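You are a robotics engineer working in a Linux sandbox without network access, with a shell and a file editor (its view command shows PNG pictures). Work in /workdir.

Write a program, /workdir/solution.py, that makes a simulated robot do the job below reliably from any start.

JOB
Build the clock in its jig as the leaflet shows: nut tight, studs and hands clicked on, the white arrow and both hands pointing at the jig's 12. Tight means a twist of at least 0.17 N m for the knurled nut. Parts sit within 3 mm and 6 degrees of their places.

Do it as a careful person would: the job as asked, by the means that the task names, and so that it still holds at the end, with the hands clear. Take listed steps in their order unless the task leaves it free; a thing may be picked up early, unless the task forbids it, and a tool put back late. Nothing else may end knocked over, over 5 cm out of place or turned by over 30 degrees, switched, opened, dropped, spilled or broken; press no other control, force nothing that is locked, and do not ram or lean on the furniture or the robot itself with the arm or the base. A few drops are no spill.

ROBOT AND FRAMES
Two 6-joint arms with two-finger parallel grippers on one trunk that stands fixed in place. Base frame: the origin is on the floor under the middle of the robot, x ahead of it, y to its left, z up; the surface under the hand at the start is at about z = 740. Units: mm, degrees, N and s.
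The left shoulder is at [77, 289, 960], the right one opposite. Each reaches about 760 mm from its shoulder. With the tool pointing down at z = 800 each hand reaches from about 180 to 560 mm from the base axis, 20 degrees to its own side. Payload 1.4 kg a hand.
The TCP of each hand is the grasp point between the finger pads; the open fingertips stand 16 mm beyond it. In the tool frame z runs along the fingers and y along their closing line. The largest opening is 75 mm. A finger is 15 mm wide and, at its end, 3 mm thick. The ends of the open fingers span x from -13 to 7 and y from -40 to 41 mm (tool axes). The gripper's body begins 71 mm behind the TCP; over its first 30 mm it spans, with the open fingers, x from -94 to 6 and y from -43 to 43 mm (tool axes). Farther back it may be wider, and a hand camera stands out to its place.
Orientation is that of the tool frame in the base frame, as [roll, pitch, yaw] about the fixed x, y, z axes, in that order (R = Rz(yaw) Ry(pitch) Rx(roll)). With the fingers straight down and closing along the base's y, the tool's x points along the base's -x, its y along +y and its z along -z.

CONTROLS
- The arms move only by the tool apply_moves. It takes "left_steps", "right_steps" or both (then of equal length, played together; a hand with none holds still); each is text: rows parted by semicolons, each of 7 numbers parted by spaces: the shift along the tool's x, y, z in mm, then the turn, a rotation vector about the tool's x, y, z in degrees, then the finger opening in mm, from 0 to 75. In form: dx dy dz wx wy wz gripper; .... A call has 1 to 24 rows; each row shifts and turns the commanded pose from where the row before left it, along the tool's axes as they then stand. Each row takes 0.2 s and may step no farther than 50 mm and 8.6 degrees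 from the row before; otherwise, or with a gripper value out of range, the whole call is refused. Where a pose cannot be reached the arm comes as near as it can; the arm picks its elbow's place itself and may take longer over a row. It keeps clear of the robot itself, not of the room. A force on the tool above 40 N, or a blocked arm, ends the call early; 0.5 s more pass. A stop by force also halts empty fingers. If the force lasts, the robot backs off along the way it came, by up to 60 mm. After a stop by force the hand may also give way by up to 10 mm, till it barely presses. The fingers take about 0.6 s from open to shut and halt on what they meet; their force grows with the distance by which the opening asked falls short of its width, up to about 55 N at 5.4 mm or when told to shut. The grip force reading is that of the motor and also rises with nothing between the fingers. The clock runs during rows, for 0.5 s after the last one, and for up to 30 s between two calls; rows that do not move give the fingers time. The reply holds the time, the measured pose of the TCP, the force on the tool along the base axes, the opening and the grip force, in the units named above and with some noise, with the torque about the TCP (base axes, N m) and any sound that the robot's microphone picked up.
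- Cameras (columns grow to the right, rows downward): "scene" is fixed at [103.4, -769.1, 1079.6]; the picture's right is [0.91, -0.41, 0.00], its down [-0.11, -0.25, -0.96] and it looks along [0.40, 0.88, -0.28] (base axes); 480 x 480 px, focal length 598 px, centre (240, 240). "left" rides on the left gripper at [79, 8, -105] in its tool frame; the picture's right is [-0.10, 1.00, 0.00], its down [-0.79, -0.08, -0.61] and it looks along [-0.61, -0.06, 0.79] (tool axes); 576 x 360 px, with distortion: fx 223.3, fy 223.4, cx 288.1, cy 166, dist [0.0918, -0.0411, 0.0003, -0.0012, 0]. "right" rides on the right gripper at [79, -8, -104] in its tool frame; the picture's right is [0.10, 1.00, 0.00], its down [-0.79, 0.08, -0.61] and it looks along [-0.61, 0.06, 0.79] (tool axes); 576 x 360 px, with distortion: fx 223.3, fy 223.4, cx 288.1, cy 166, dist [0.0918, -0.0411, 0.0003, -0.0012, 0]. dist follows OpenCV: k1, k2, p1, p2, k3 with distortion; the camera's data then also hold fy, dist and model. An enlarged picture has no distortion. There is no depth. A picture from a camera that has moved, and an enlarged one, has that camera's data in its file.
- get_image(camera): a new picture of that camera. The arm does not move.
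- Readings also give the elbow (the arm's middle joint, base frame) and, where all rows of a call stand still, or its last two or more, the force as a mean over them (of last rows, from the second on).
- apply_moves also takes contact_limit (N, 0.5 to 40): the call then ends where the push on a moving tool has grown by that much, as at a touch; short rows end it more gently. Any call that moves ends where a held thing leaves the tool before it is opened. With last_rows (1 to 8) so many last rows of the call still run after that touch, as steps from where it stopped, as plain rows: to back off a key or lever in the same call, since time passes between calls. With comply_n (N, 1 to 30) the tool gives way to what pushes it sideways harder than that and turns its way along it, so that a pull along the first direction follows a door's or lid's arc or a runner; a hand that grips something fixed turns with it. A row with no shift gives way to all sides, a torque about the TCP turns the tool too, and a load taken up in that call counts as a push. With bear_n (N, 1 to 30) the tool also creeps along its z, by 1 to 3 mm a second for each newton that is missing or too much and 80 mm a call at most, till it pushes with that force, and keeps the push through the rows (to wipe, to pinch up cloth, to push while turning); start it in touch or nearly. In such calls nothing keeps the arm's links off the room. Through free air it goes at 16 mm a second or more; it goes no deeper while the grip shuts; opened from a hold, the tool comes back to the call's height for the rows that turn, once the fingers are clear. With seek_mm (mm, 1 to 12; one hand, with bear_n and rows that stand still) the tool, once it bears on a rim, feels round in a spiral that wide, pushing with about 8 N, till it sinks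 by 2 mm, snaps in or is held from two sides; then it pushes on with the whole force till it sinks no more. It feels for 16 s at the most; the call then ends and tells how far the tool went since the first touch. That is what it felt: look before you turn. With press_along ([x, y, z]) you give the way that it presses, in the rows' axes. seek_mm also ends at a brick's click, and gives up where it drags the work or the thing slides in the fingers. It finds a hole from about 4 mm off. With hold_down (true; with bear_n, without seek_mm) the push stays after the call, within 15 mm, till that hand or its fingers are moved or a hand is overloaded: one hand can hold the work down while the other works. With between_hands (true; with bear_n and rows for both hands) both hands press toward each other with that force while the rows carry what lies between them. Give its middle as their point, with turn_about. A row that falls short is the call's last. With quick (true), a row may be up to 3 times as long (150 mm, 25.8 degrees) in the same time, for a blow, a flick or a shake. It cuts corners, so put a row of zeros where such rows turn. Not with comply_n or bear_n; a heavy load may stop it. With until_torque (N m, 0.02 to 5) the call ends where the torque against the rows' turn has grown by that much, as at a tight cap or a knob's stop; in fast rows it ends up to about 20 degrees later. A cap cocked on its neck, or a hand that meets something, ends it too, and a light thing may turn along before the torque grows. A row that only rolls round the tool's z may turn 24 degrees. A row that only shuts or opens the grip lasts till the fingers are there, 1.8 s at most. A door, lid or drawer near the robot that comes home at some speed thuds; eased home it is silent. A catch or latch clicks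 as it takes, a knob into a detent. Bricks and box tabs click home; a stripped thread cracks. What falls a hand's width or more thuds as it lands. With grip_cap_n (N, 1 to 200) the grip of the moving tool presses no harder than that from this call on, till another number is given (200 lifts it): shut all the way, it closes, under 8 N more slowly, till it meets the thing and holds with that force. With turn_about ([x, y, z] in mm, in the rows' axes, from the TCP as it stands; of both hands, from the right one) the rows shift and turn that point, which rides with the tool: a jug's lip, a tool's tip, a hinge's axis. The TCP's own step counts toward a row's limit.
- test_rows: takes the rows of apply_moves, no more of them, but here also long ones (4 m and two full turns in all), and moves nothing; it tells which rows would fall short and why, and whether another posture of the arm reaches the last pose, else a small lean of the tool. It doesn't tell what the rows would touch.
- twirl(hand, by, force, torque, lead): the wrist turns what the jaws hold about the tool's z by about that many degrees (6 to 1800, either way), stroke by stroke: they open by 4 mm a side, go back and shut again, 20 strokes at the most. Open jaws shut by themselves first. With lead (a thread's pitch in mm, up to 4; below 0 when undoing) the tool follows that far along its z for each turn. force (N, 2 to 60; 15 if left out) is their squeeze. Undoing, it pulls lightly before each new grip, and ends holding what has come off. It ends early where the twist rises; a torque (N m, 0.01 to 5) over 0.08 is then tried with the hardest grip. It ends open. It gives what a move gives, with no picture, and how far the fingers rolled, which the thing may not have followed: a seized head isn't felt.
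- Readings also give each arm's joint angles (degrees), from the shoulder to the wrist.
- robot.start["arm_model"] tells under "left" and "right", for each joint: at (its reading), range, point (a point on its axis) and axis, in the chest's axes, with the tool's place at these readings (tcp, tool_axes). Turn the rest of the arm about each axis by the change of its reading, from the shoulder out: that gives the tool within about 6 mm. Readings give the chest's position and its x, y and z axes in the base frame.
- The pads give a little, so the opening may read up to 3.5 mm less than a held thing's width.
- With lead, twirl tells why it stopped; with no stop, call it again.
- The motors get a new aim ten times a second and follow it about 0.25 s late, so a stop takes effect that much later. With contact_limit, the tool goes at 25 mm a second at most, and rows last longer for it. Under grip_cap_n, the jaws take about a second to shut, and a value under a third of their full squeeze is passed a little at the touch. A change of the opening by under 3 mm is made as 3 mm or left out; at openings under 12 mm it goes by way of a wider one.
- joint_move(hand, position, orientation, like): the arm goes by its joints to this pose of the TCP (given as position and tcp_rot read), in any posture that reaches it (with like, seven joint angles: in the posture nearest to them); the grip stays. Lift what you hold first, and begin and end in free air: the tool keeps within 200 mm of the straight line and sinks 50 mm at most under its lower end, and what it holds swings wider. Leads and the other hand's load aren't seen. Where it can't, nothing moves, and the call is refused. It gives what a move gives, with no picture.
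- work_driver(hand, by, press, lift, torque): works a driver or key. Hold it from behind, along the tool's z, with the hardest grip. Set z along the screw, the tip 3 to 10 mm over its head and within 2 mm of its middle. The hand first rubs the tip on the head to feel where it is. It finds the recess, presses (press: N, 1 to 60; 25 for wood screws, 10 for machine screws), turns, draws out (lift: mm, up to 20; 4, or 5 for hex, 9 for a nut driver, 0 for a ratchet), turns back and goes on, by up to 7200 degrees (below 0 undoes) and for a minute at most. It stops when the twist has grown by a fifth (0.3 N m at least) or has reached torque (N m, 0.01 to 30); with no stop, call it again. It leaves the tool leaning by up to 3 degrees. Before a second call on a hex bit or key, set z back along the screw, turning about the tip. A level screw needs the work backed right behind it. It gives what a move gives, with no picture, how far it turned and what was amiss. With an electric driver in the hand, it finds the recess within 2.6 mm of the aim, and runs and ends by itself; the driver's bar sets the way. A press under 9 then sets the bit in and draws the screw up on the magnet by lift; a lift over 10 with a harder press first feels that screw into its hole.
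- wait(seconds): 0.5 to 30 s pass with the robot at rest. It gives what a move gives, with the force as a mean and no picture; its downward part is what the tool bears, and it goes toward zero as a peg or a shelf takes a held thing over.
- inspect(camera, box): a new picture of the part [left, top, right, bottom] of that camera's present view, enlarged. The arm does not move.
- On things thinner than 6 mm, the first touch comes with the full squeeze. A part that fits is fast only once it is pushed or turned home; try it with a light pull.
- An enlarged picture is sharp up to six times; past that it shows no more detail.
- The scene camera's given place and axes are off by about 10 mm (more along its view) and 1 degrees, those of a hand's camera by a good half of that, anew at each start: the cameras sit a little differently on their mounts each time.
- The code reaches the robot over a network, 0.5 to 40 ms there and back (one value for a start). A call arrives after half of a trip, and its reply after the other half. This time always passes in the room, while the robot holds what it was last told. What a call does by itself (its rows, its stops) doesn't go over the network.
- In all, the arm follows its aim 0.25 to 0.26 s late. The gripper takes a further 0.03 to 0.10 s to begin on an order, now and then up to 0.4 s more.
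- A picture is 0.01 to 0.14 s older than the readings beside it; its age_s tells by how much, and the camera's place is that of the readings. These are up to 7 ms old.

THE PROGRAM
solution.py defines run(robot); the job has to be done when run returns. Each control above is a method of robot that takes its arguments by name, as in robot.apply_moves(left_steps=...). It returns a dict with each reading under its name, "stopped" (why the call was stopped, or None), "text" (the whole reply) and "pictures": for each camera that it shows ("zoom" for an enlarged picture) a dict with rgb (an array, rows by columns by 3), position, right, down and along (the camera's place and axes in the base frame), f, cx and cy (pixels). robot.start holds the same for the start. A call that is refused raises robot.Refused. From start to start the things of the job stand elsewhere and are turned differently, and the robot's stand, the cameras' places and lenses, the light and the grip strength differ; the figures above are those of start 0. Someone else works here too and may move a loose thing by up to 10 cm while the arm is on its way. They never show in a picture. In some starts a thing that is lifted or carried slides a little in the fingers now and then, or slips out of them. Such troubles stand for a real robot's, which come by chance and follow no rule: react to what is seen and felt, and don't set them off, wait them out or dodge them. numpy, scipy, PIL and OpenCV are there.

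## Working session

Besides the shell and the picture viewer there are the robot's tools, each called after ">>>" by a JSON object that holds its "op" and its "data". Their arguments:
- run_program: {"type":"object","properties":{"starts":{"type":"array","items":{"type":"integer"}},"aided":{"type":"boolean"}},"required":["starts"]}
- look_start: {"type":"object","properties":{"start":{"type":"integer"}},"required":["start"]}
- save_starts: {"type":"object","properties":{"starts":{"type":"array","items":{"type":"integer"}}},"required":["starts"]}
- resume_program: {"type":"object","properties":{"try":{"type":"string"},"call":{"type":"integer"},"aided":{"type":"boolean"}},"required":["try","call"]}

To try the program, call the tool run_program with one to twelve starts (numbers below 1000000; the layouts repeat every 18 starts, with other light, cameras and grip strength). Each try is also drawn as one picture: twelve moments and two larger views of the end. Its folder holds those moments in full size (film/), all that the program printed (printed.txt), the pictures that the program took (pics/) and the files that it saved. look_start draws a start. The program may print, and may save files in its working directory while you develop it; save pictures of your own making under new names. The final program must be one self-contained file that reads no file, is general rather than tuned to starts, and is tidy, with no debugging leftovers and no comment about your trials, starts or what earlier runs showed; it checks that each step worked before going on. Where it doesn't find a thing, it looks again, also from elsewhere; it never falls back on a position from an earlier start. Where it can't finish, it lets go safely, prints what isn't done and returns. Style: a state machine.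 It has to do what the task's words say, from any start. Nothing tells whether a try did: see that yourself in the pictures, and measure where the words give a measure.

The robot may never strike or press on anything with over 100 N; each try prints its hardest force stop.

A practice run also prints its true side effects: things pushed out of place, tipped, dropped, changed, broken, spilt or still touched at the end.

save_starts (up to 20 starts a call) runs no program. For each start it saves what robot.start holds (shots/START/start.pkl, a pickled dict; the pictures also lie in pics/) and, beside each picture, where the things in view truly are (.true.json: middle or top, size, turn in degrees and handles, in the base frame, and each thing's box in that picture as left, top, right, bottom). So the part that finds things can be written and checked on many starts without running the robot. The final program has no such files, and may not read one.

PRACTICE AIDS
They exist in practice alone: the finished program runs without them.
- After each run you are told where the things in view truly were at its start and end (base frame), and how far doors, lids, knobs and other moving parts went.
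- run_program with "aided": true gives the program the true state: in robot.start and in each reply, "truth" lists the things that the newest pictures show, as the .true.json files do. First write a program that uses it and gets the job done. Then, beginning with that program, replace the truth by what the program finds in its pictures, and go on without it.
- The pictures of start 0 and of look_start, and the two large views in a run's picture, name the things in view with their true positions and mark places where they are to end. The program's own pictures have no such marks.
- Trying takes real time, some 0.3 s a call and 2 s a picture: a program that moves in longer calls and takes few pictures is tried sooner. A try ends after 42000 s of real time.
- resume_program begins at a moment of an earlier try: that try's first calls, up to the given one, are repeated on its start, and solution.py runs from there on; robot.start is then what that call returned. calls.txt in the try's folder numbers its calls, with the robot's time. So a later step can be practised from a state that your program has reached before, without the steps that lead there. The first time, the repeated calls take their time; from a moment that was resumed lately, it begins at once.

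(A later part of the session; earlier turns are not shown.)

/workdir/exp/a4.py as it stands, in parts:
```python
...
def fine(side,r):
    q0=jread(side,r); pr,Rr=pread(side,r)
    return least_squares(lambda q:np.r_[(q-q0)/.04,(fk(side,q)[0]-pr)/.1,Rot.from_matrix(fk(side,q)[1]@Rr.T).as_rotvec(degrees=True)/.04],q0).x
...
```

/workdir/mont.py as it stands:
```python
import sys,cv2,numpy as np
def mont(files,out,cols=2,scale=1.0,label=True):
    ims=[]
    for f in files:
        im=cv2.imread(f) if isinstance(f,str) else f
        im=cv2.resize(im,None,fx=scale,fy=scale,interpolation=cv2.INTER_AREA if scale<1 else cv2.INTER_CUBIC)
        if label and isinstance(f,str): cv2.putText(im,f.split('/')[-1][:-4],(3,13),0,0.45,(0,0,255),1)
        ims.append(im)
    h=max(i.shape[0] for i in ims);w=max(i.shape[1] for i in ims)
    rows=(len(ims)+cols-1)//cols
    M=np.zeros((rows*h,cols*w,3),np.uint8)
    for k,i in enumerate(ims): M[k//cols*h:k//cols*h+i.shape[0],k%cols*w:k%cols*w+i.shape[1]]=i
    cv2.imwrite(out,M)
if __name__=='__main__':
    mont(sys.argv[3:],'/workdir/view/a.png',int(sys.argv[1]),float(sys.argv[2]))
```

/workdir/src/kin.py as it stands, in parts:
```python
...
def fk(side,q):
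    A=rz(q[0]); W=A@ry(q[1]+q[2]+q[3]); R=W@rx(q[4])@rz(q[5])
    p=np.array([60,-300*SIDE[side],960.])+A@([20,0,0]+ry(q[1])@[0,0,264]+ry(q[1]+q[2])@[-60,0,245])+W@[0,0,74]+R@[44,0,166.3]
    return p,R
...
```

```bash
cd /workdir; cut -c1-260 runs/009_start15/tests.txt | sed 's/Nothing has moved.*//' | head -72; cat > exp/a7.py <<'E'
import sys,pickle; sys.path.insert(0,'/workdir/exp')
from a4 import *
log,pics=pickle.load(open('runs/009_start15/log.pkl','rb'))
cv2.imwrite('view/a.png',cv2.resize(pics[0]['rgb'][:,:,::-1],None,fx=2,fy=2))
for k in (0,1):
  for s in 'ABCDEF':
    L=[l for l in log if l[0]==k and l[1]==s and l[2]>0]; Q=[fine('right',l[5]) for l in L]
    E=np.array([fk('right',q)[0]-l[3] for q,l in zip(Q,L)]); D=np.array([q-l[4] for q,l in zip(Q,L)])
    print(k,s,'bias',E.mean(0),'same',E[:7].std(0),'all',E.std(0),'q',D.mean(0),D.std(0))
E
python3 exp/a7.py
```

```text
240 -230 0 0 [ 17.  17. 144.  20.   0.  17.] every row is in reach
200 -230 0 0 [ 21.  11. 153.  17.   0.  21.] every row is in reach
170 -230 0 0 [ 24.   6. 159.  15.   0.  24.] right hand would fall short: row 2 (row 2: the arm would meet the robot's body; short by 25.0 mm and 0.0 degrees; no clear posture reaches the last pose from here; it does with the tool turned by [-11.0, 11.0, 0.0] 
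150 -230 0 0 [ 28.   2. 163.  15.   0.  28.] right hand would fall short: row 2 (row 2: the arm would meet the robot's body; short by 42.0 mm and 0.0 degrees; no clear posture reaches the last pose from here)
240 -230 60 0 [ 28.  16. 145.  19.  -0. -32.] every row is in reach
200 -230 60 0 [ 34.  10. 153.  17.  -0. -26.] right hand would fall short: row 2 (row 2: the arm would meet the robot's body; short by 26.0 mm and 0.0 degrees; no clear posture reaches the last pose from here; it does with the tool turned by [-8.0, 29.0, 0.0] 
170 -230 60 0 [ 39.   6. 159.  15.  -0. -21.] right hand would fall short: row 2 (row 2: the arm would meet the robot's body; short by 58.0 mm and 0.0 degrees; no clear posture reaches the last pose from here)
150 -230 60 0 [ 44.   3. 162.  15.  -0. -16.] right hand would fall short: row 2 (row 2: the arm would meet the robot's body; short by 79.0 mm and 0.0 degrees; no clear posture reaches the last pose from here)
240 -230 90 0 [ 32.  13. 149.  18.  -0. -58.] every row is in reach
200 -230 90 0 [ 39.   8. 156.  16.  -0. -51.] right hand would fall short: row 2 (row 2: the arm would meet the robot's body; short by 34.0 mm and 0.0 degrees; no clear posture reaches the last pose from here; it does with the tool turned by [0.0, 30.0, 0.0] d
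170 -230 90 0 [ 46.   4. 161.  15.  -0. -44.] right hand would fall short: row 2 (row 2: the arm would meet the robot's body; short by 65.0 mm and 0.0 degrees; no clear posture reaches the last pose from here)
150 -230 90 0 [ 52.   1. 164.  15.  -0. -38.] right hand would fall short: row 2 (row 2: the arm would meet the robot's body; short by 84.0 mm and 0.0 degrees; no clear posture reaches the last pose from here)
240 -230 120 0 [ 34.  10. 154.  16.  -0. -86.] right hand would fall short: row 2 (row 2: the arm would meet the robot's body; short by 43.0 mm and 0.0 degrees; no clear posture reaches the last pose from here; it does with the tool turned by [-15.0, 26.0, 0.0
200 -230 120 0 [ 42.   4. 161.  15.  -0. -78.] right hand would fall short: row 2 (row 2: the arm would meet the robot's body; short by 76.0 mm and 0.0 degrees; no clear posture reaches the last pose from here)
170 -230 120 0 [ 51.  -0. 165.  15.  -0. -69.] right hand would fall short: row 2 (row 2: the arm would meet the robot's body; short by 100.0 mm and 0.0 degrees; no clear posture reaches the last pose from here)
150 -230 120 0 [ 58.  -3. 168.  15.  -0. -62.] right hand would fall short: row 2 (row 2: the arm would meet the robot's body; short by 117.0 mm and 0.0 degrees; no clear posture reaches the last pose from here)
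240 -230 90 -25 [ 45.  31. 134.  33.  17. -42.] every row is in reach
200 -230 90 -25 [ 52.  29. 140.  32.  15. -35.] right hand would fall short: row 2 (row 2: the arm would meet the robot's body; short by 34.0 mm and 0.0 degrees; no clear posture reaches the last pose from here; it does with the tool turned by [0.0, 27.0, -13.
170 -230 90 -25 [ 59.  27. 144.  31.  13. -29.] right hand would fall short: row 2 (row 2: the arm would meet the robot's body; short by 65.0 mm and 0.0 degrees; no clear posture reaches the last pose from here)
150 -230 90 -25 [ 63.  26. 146.  31.  11. -24.] right hand would fall short: row 2 (row 2: the arm would meet the robot's body; short by 84.0 mm and 0.0 degrees; no clear posture reaches the last pose from here)
240 -230 90 45 [ -5.  15. 156.  15. -45. -97.] every row is in reach
200 -230 90 45 [ -7.   9. 164.  13. -45. -99.] right hand would fall short: row 2 (row 2: the arm would meet the robot's body; short by 33.0 mm and 0.0 degrees; no clear posture reaches the last pose from here; it does with the tool turned by [0.0, 21.0, 21.0]
170 -230 90 45 [  -9.    5.  170.   13.  -44. -102.] right hand would fall short: row 2 (row 2: the arm would meet the robot's body; short by 64.0 mm and 0.0 degrees; no clear posture reaches the last pose from here)
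150 -230 90 45 [ -10.    2.  174.   14.  -44. -105.] right hand would fall short: row 2 (row 2: the arm would meet the robot's body; short by 84.0 mm and 0.0 degrees; no clear posture reaches the last pose from here)
240 -230 0 -25 [ 14.  38. 120.  46.  -6.  12.] every row is in reach
200 -230 0 -25 [ 16.  33. 131.  40.  -7.  14.] every row is in reach
170 -230 0 -25 [ 18.  30. 138.  36.  -7.  16.] every row is in reach
150 -230 0 -25 [ 19.  28. 143.  33.  -8.  18.] right hand would fall short: row 2 (row 2: the arm would meet the robot's body; short by 7.0 mm and 0.0 degrees; no clear posture reaches the last pose from here; it does with the tool turned by [-10.0, 11.0, 4.0]
240 -230 -60 0 [  9.  12. 151.  17.   0.  69.] every row is in reach
200 -230 -60 0 [ 11.   5. 160.  15.   0.  71.] right hand would fall short: row 2 (row 2: the arm would meet the robot's body; short by 25.0 mm and 0.0 degrees; no clear posture reaches the last pose from here; it does with the tool turned by [-15.0, 26.0, 0.0
170 -230 -60 0 [ 14.  -1. 166.  15.   0.  74.] right hand would fall short: row 2 (row 2: the arm would meet the robot's body; short by 57.0 mm and 0.0 degrees; no clear posture reaches the last pose from here)
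150 -230 -60 0 [ 16.  -6. 170.  15.   0.  76.] right hand would fall short: row 2 (row 2: the arm would meet the robot's body; short by 77.0 mm and 0.0 degrees; no clear posture reaches the last pose from here)
240 -230 150 20 [  18.   14.  147.   33.  -15. -134.] right hand would fall short: row 1, 2 (row 1: joint 6 at its end (1 is at the shoulder); short by 11.0 mm and 17.0 degrees; no clear posture reaches the last pose from here)
200 -230 150 20 [  22.    7.  156.   30.  -16. -130.] right hand would fall short: row 1, 2 (row 1: joint 6 at its end (1 is at the shoulder); short by 11.0 mm and 17.0 degrees; no clear posture reaches the last pose from here)
170 -230 150 20 [  27.    1.  162.   28.  -17. -125.] right hand would fall short: row 1, 2 (row 1: joint 6 at its end (1 is at the shoulder); short by 11.0 mm and 17.0 degrees; no clear posture reaches the last pose from here)
150 -230 150 20 [  31.   -3.  166.   27.  -17. -121.] right hand would fall short: row 1, 2 (row 1: joint 6 at its end (1 is at the shoulder); short by 11.0 mm and 17.0 degrees; no clear posture reaches the last pose from here)
240 -70 0 0 [ 46.  30. 122.  29.   0.  46.] every row is in reach
200 -70 0 0 [ 51.  26. 129.  25.   0.  51.] every row is in reach
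170 -70 0 0 [ 56.  23. 133.  24.   0.  56.] every row is in reach
150 -70 0 0 [ 60.  22. 136.  23.   0.  60.] right hand would fall short: row 2 (row 2: the arm would meet the robot's body; short by 24.0 mm and 0.0 degrees; no clear posture reaches the last pose from here)
240 -70 60 0 [ 53.  32. 118.  30.  -0.  -7.] every row is in reach
200 -70 60 0 [ 59.  29. 124.  28.  -0.  -1.] right hand would fall short: row 2 (row 2: the arm would meet the robot's body; short by 26.0 mm and 0.0 degrees; no clear posture reaches the last pose from here; it does with the tool turned by [-8.0, 29.0, 0.0] d
170 -70 60 0 [ 64.  26. 128.  26.   0.   4.] right hand would fall short: row 2 (row 2: the arm would meet the robot's body; short by 58.0 mm and 0.0 degrees; no clear posture reaches the last pose from here)
150 -70 60 0 [ 67.  25. 130.  25.   0.   7.] right hand would fall short: row 2 (row 2: the arm would meet the robot's body; short by 79.0 mm and 0.0 degrees; no clear posture reaches the last pose from here)
240 -70 90 0 [ 57.  31. 120.  29.  -0. -33.] every row is in reach
200 -70 90 0 [ 63.  28. 125.  27.  -0. -27.] right hand would fall short: row 2 (row 2: the arm would meet the robot's body; short by 34.0 mm and 0.0 degrees; no clear posture reaches the last pose from here; it does with the tool turned by [0.0, 30.0, 0.0] de
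170 -70 90 0 [ 68.  26. 129.  26.  -0. -22.] right hand would fall short: row 2 (row 2: the arm would meet the robot's body; short by 65.0 mm and 0.0 degrees; no clear posture reaches the last pose from here)
150 -70 90 0 [ 72.  25. 130.  25.  -0. -18.] right hand would fall short: row 2 (row 2: the arm would meet the robot's body; short by 84.0 mm and 0.0 degrees; no clear posture reaches the last pose from here)
240 -70 120 0 [ 59.  28. 124.  27.  -0. -61.] right hand would fall short: row 2 (row 2: the arm would meet the robot's body; short by 43.0 mm and 0.0 degrees; no clear posture reaches the last pose from here; it does with the tool turned by [-15.0, 26.0, 0.0]
200 -70 120 0 [ 66.  26. 129.  25.  -0. -54.] right hand would fall short: row 2 (row 2: the arm would meet the robot's body; short by 76.0 mm and 0.0 degrees; no clear posture reaches the last pose from here)
170 -70 120 0 [ 72.  24. 132.  24.  -0. -48.] right hand would fall short: row 2 (row 2: the arm would meet the robot's body; short by 100.0 mm and 0.0 degrees; no clear posture reaches the last pose from here)
150 -70 120 0 [ 76.  23. 133.  24.  -0. -44.] right hand would fall short: row 2 (row 2: the arm would meet the robot's body; short by 117.0 mm and 0.0 degrees; no clear posture reaches the last pose from here)
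240 -70 90 -25 [ 62.  50.  95.  57.  11. -26.] every row is in reach
200 -70 90 -25 [ 68.  48. 100.  56.   9. -20.] right hand would fall short: row 2 (row 2: the arm would meet the robot's body; short by 34.0 mm and 0.0 degrees; no clear posture reaches the last pose from here; it does with the tool turned by [0.0, 27.0, -13.0
170 -70 90 -25 [ 72.  46. 103.  55.   7. -16.] right hand would fall short: row 2 (row 2: the arm would meet the robot's body; short by 65.0 mm and 0.0 degrees; no clear posture reaches the last pose from here)
150 -70 90 -25 [ 75.  46. 105.  54.   6. -13.] right hand would fall short: row 2 (row 2: the arm would meet the robot's body; short by 84.0 mm and 0.0 degrees; no clear posture reaches the last pose from here)
240 -70 90 45 [ 39.  19. 155. -26. -34. -42.] every row is in reach
200 -70 90 45 [ 46.  16. 163. -34. -30. -35.] right hand would fall short: row 2 (row 2: the arm would meet the robot's body; short by 33.0 mm and 0.0 degrees; no clear posture reaches the last pose from here; it does with the tool turned by [0.0, 21.0, 21.0] 
170 -70 90 45 [ 53.  14. 168. -41. -25. -28.] right hand would fall short: row 2 (row 2: the arm would meet the robot's body; short by 64.0 mm and 0.0 degrees; no clear posture reaches the last pose from here)
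150 -70 90 45 [ 58.  14. 171. -45. -22. -24.] right hand would fall short: row 2 (row 2: the arm would meet the robot's body; short by 84.0 mm and 0.0 degrees; no clear posture reaches the last pose from here)
240 -70 0 -25 [ 38.  47. 100.  52. -15.  36.] every row is in reach
200 -70 0 -25 [ 43.  43. 110.  46. -17.  40.] every row is in reach
170 -70 0 -25 [ 46.  39. 117.  42. -18.  43.] every row is in reach
150 -70 0 -25 [ 49.  37. 121.  39. -19.  46.] right hand would fall short: row 2 (row 2: the arm would meet the robot's body; short by 9.0 mm and 0.0 degrees; no clear posture reaches the last pose from here; it does with the tool turned by [-10.0, 11.0, 4.0] 
240 -70 -60 0 [ 44.  23. 133.  24.   0. 104.] every row is in reach
200 -70 -60 0 [ 50.  19. 140.  21.   0. 110.] right hand would fall short: row 2 (row 2: the arm would meet the robot's body; short by 25.0 mm and 0.0 degrees; no clear posture reaches the last pose from here; it does with the tool turned by [-15.0, 26.0, 0.0]
170 -70 -60 0 [ 55.  16. 144.  19.   0. 115.] right hand would fall short: row 2 (row 2: the arm would meet the robot's body; short by 57.0 mm and 0.0 degrees; no clear posture reaches the last pose from here)
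150 -70 -60 0 [ 60.  15. 147.  19.   0. 120.] right hand would fall short: row 2 (row 2: the arm would meet the robot's body; short by 77.0 mm and 0.0 degrees; no clear posture reaches the last pose from here)
240 -70 150 20 [  49.   26.  127.   31.  -20. -102.] right hand would fall short: row 2 (row 2: the arm would meet the robot's body; short by 22.0 mm and 0.0 degrees; no clear posture reaches the last pose from here; it does with the tool turned by [-3.0, 14.0
200 -70 150 20 [ 55.  21. 134.  26. -20. -95.] right hand would fall short: row 2 (row 2: the arm would meet the robot's body; short by 48.0 mm and 0.0 degrees; no clear posture reaches the last pose from here; it does with the tool turned by [-7.0, 28.0, 7.0]
170 -70 150 20 [ 61.  19. 139.  22. -20. -89.] right hand would fall short: row 2 (row 2: the arm would meet the robot's body; short by 71.0 mm and 0.0 degrees; no clear posture reaches the last pose from here)
150 -70 150 20 [ 65.  17. 141.  20. -20. -85.] right hand would fall short: row 2 (row 2: the arm would meet the robot's body; short by 89.0 mm and 0.0 degrees; no clear posture reaches the last pose from here)
0 A bias [ 1.4   0.41 -0.87] same [1.05 0.38 0.57] all [0.92 0.51 0.85] q [ 0.03  0.01  0.13 -0.5  -0.12 -0.16] [0.08 0.14 0.15 0.21 0.08 0.1 ]
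0 B bias [ 2.02 -0.36 -0.71] same [0.77 0.28 0.91] all [0.89 0.37 1.21] q [-0.06  0.04  0.03 -0.54 -0.05 -0.12] [0.06 0.16 0.15 0.12 0.04 0.08]
0 C bias [ 0.72  0.12 -1.27] same [0.88 0.28 0.7 ] all [0.71 0.47 0.68] q [ 0.01  0.11  0.1  -0.36 -0.03 -0.01] [0.07 0.17 0.21 0.16 0.04 0.11]
0 D bias [-0.52 -0.15 -1.52] same [0.42 0.22 0.38] all [0.63 0.24 0.92] q [ 0.03  0.2   0.08 -0.07  0.1  -0.1 ] [0.05 0.2  0.16 0.15 0.09 0.06]
0 E bias [ 0.05 -0.17  1.31] same [0.38 0.29 0.65] all [0.56 0.53 0.72] q [ 0.04  0.05 -0.36  0.44  0.18  0.12] [0.08 0.07 0.16 0.18 0.09 0.14]
0 F bias [2.39 0.29 2.07] same [0.41 0.5  0.45] all [0.43 0.43 0.44] q [ 0.07 -0.03 -0.51  0.12  0.11  0.27] [0.06 0.12 0.19 0.19 0.02 0.11]
1 A bias [2.02 0.54 0.71] same [1.56 0.66 2.1 ] all [1.49 0.76 2.78] q [ 0.09  0.11 -0.25 -0.26  0.04  0.17] [0.08 0.3  0.44 0.37 0.06 0.1 ]
1 B bias [ 3.45 -0.64  3.68] same [1.19 0.25 3.01] all [0.96 0.62 2.94] q [-0.    0.17 -0.92  0.02  0.04  0.16] [0.07 0.2  0.46 0.34 0.05 0.06]
1 C bias [ 1.44 -0.4   1.09] same [1.05 0.64 1.67] all [0.95 0.7  2.32] q [ 0.02  0.24 -0.63  0.19  0.18  0.19] [0.08 0.22 0.46 0.29 0.07 0.05]
1 D bias [-0.25  0.25 -0.24] same [0.8  0.31 1.27] all [0.7  0.42 1.73] q [ 0.1   0.38 -0.76  0.71  0.37  0.36] [0.04 0.23 0.26 0.27 0.06 0.1 ]
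1 E bias [-1.81 -0.67  2.19] same [0.98 0.49 2.4 ] all [0.97 0.73 2.16] q [-0.03 -0.16 -0.31  0.82  0.27  0.2 ] [0.08 0.19 0.24 0.26 0.06 0.09]
1 F bias [-1.39 -1.15  0.3 ] same [0.81 0.26 1.98] all [0.96 0.49 2.75] q [-0.05 -0.18  0.23  0.13  0.34  0.13] [0.05 0.2  0.35 0.2  0.04 0.06]
```

View /workdir/view/a.png

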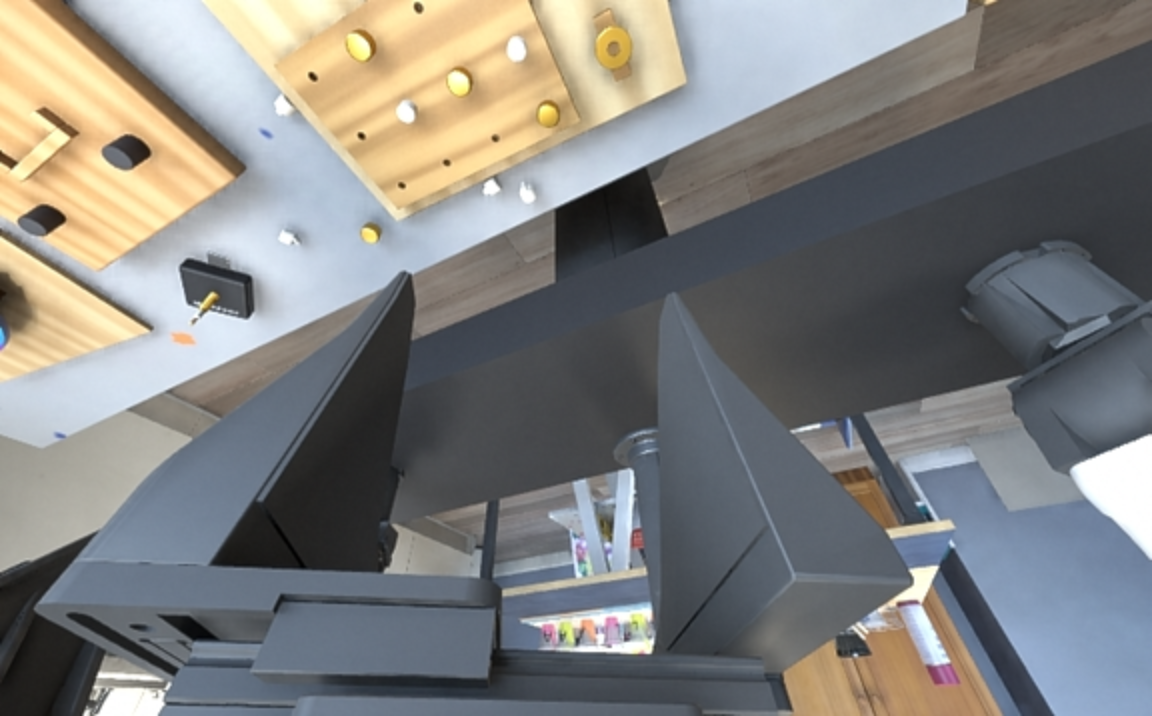

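```bash
cd /workdir && python3 - <<'E'
from mont import mont
mont([f'shots/{s}/pics/000_scene.png' for s in (1,4,6,8,11,13,15,16,12)],'view/b.png',3,1.0)
E
```

```text
(no output)
```

View /workdir/view/b.png

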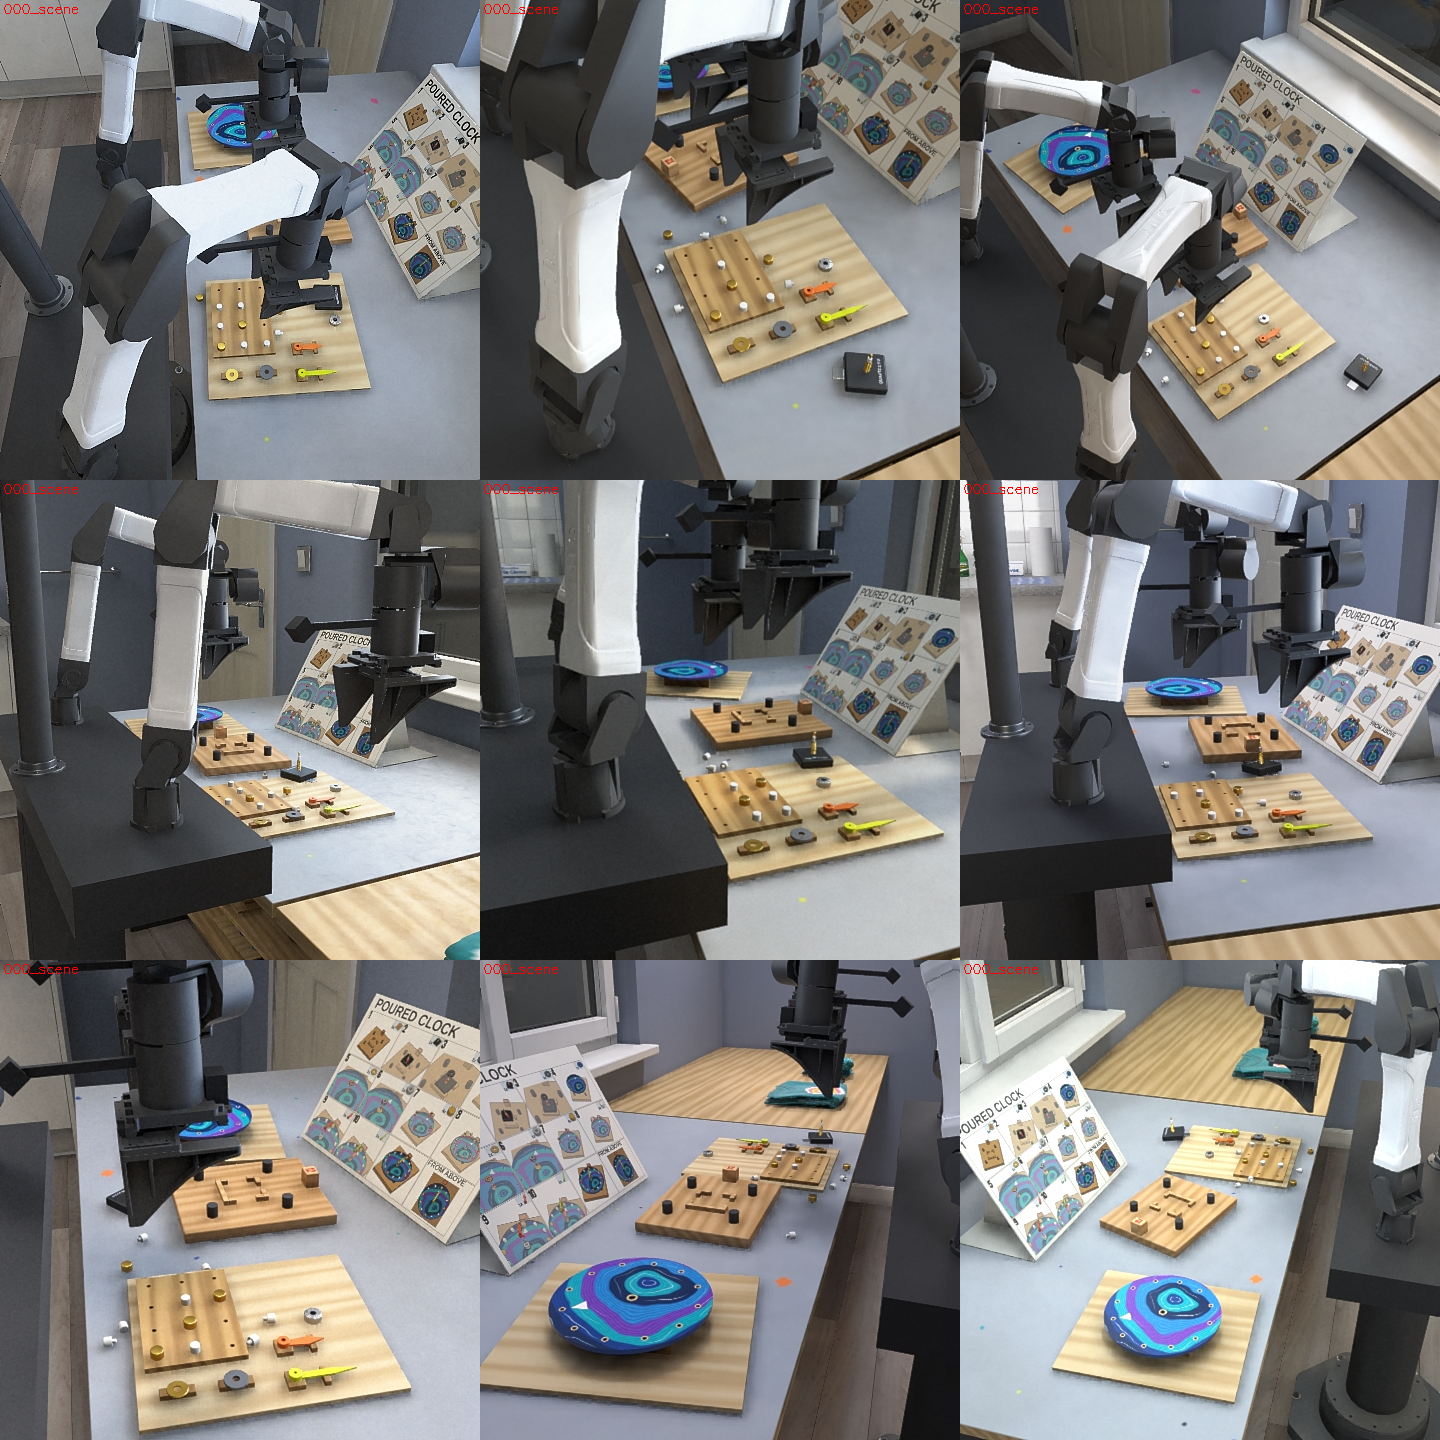

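```bash
cd /workdir && python3 - <<'E'
import pickle,numpy as np
np.set_printoptions(precision=0,suppress=True,linewidth=200)
def ray(s,u,v):
    p=pickle.load(open(f'shots/{s}/start.pkl','rb'))['pictures']['scene']
    d=p['right']*(u-p['cx'])/p['f']+p['down']*(v-p['cy'])/p['f']+p['along']; return p['position'],d/np.linalg.norm(d)
def tri(rs):
    A=sum(np.eye(3)-np.outer(d,d) for o,d in rs); b=sum((np.eye(3)-np.outer(d,d))@o for o,d in rs); return np.linalg.solve(A,b)
def onz(r,z): return r[0]+r[1]*(z-r[0][2])/r[1][2]
for s,top,bot,base,far in ((8,(271,366),(271,412),(157,340),(120,245)),(11,(247,386),(247,443),(108,332),(168,232)),(13,(212,352),(212,398),(119,316),(165,235))):
    t=onz(ray(s,*top),893); o,d=ray(s,*bot); k=np.linalg.norm((t-o)[:2])/np.linalg.norm(d[:2])
    print(s,o,'corner',t,'bottom',o+k*d,'arm base',onz(ray(s,*base),893),onz(ray(s,*far),893))
print('start1',onz(ray(1,166,146),893),onz(ray(1,171,470),893),onz(ray(1,113,182),893))
# leaflet foot corners
for s,pts,jig,gas in ((1,[(418,299),(362,232)],(468,240),(339,-152)),(4,[(452,207),(340,140)],(416,202),(353,-210)),(6,[(337,252),(233,172)],(544,144),(415,-212)),(8,[(371,289),(274,250)],(432,262),(360,-147)),(11,[(426,279),(318,216)],(418,140),(313,-276)),(13,[(421,305),(335,240)],(419,174),(303,-260)),(15,[(305,194),(460,288)],(468,290),(359,-106)),(16,[(32,315),(165,210)],(471,57),(403,-310)),(12,[(71,300),(168,192)],(522,188),(403,-210))):
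    print(s,[onz(ray(s,*p),740)[:2]-jig for p in pts],[onz(ray(s,*p),740)[:2]-gas+[38,-122] for p in pts])
E
```

```text
8 [ -198. -1092.  1198.] corner [ 113. -518.  893.] bottom [ 114. -518.  839.] arm base [  26. -398.  893.] [107.  52. 893.]
11 [  46. -752. 1104.] corner [ 133. -480.  893.] bottom [ 133. -480.  844.] arm base [  44. -379.  893.] [ 131. -142.  893.]
13 [   42. -1111.  1205.] corner [ 141. -501.  893.] bottom [ 141. -501.  839.] arm base [  50. -388.  893.] [136. -70. 893.]
start1 [187. 355. 893.] [ 183. -327.  893.] [ 73. 249. 893.]
1 [array([ 224., -262.]), array([160., -67.])] [array([391.,   8.]), array([327., 203.])]
4 [array([ 329., -250.]), array([238.,   6.])] [array([430.,  40.]), array([339., 296.])]
6 [array([ 147., -172.]), array([106., 192.])] [array([314.,  62.]), array([273., 426.])]
8 [array([ 218., -243.]), array([183., 136.])] [array([328.,  44.]), array([293., 423.])]
11 [array([ 172., -224.]), array([150., 173.])] [array([315.,  70.]), array([293., 467.])]
13 [array([ 173., -270.]), array([156., 141.])] [array([327.,  42.]), array([310., 453.])]
15 [array([145., 131.]), array([ 270., -216.])] [array([292., 405.]), array([417.,  58.])]
16 [array([218., 305.]), array([ 223., -163.])] [array([324., 550.]), array([329.,  82.])]
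12 [array([211., 267.]), array([ 182., -189.])] [array([368., 543.]), array([339.,  87.])]
```

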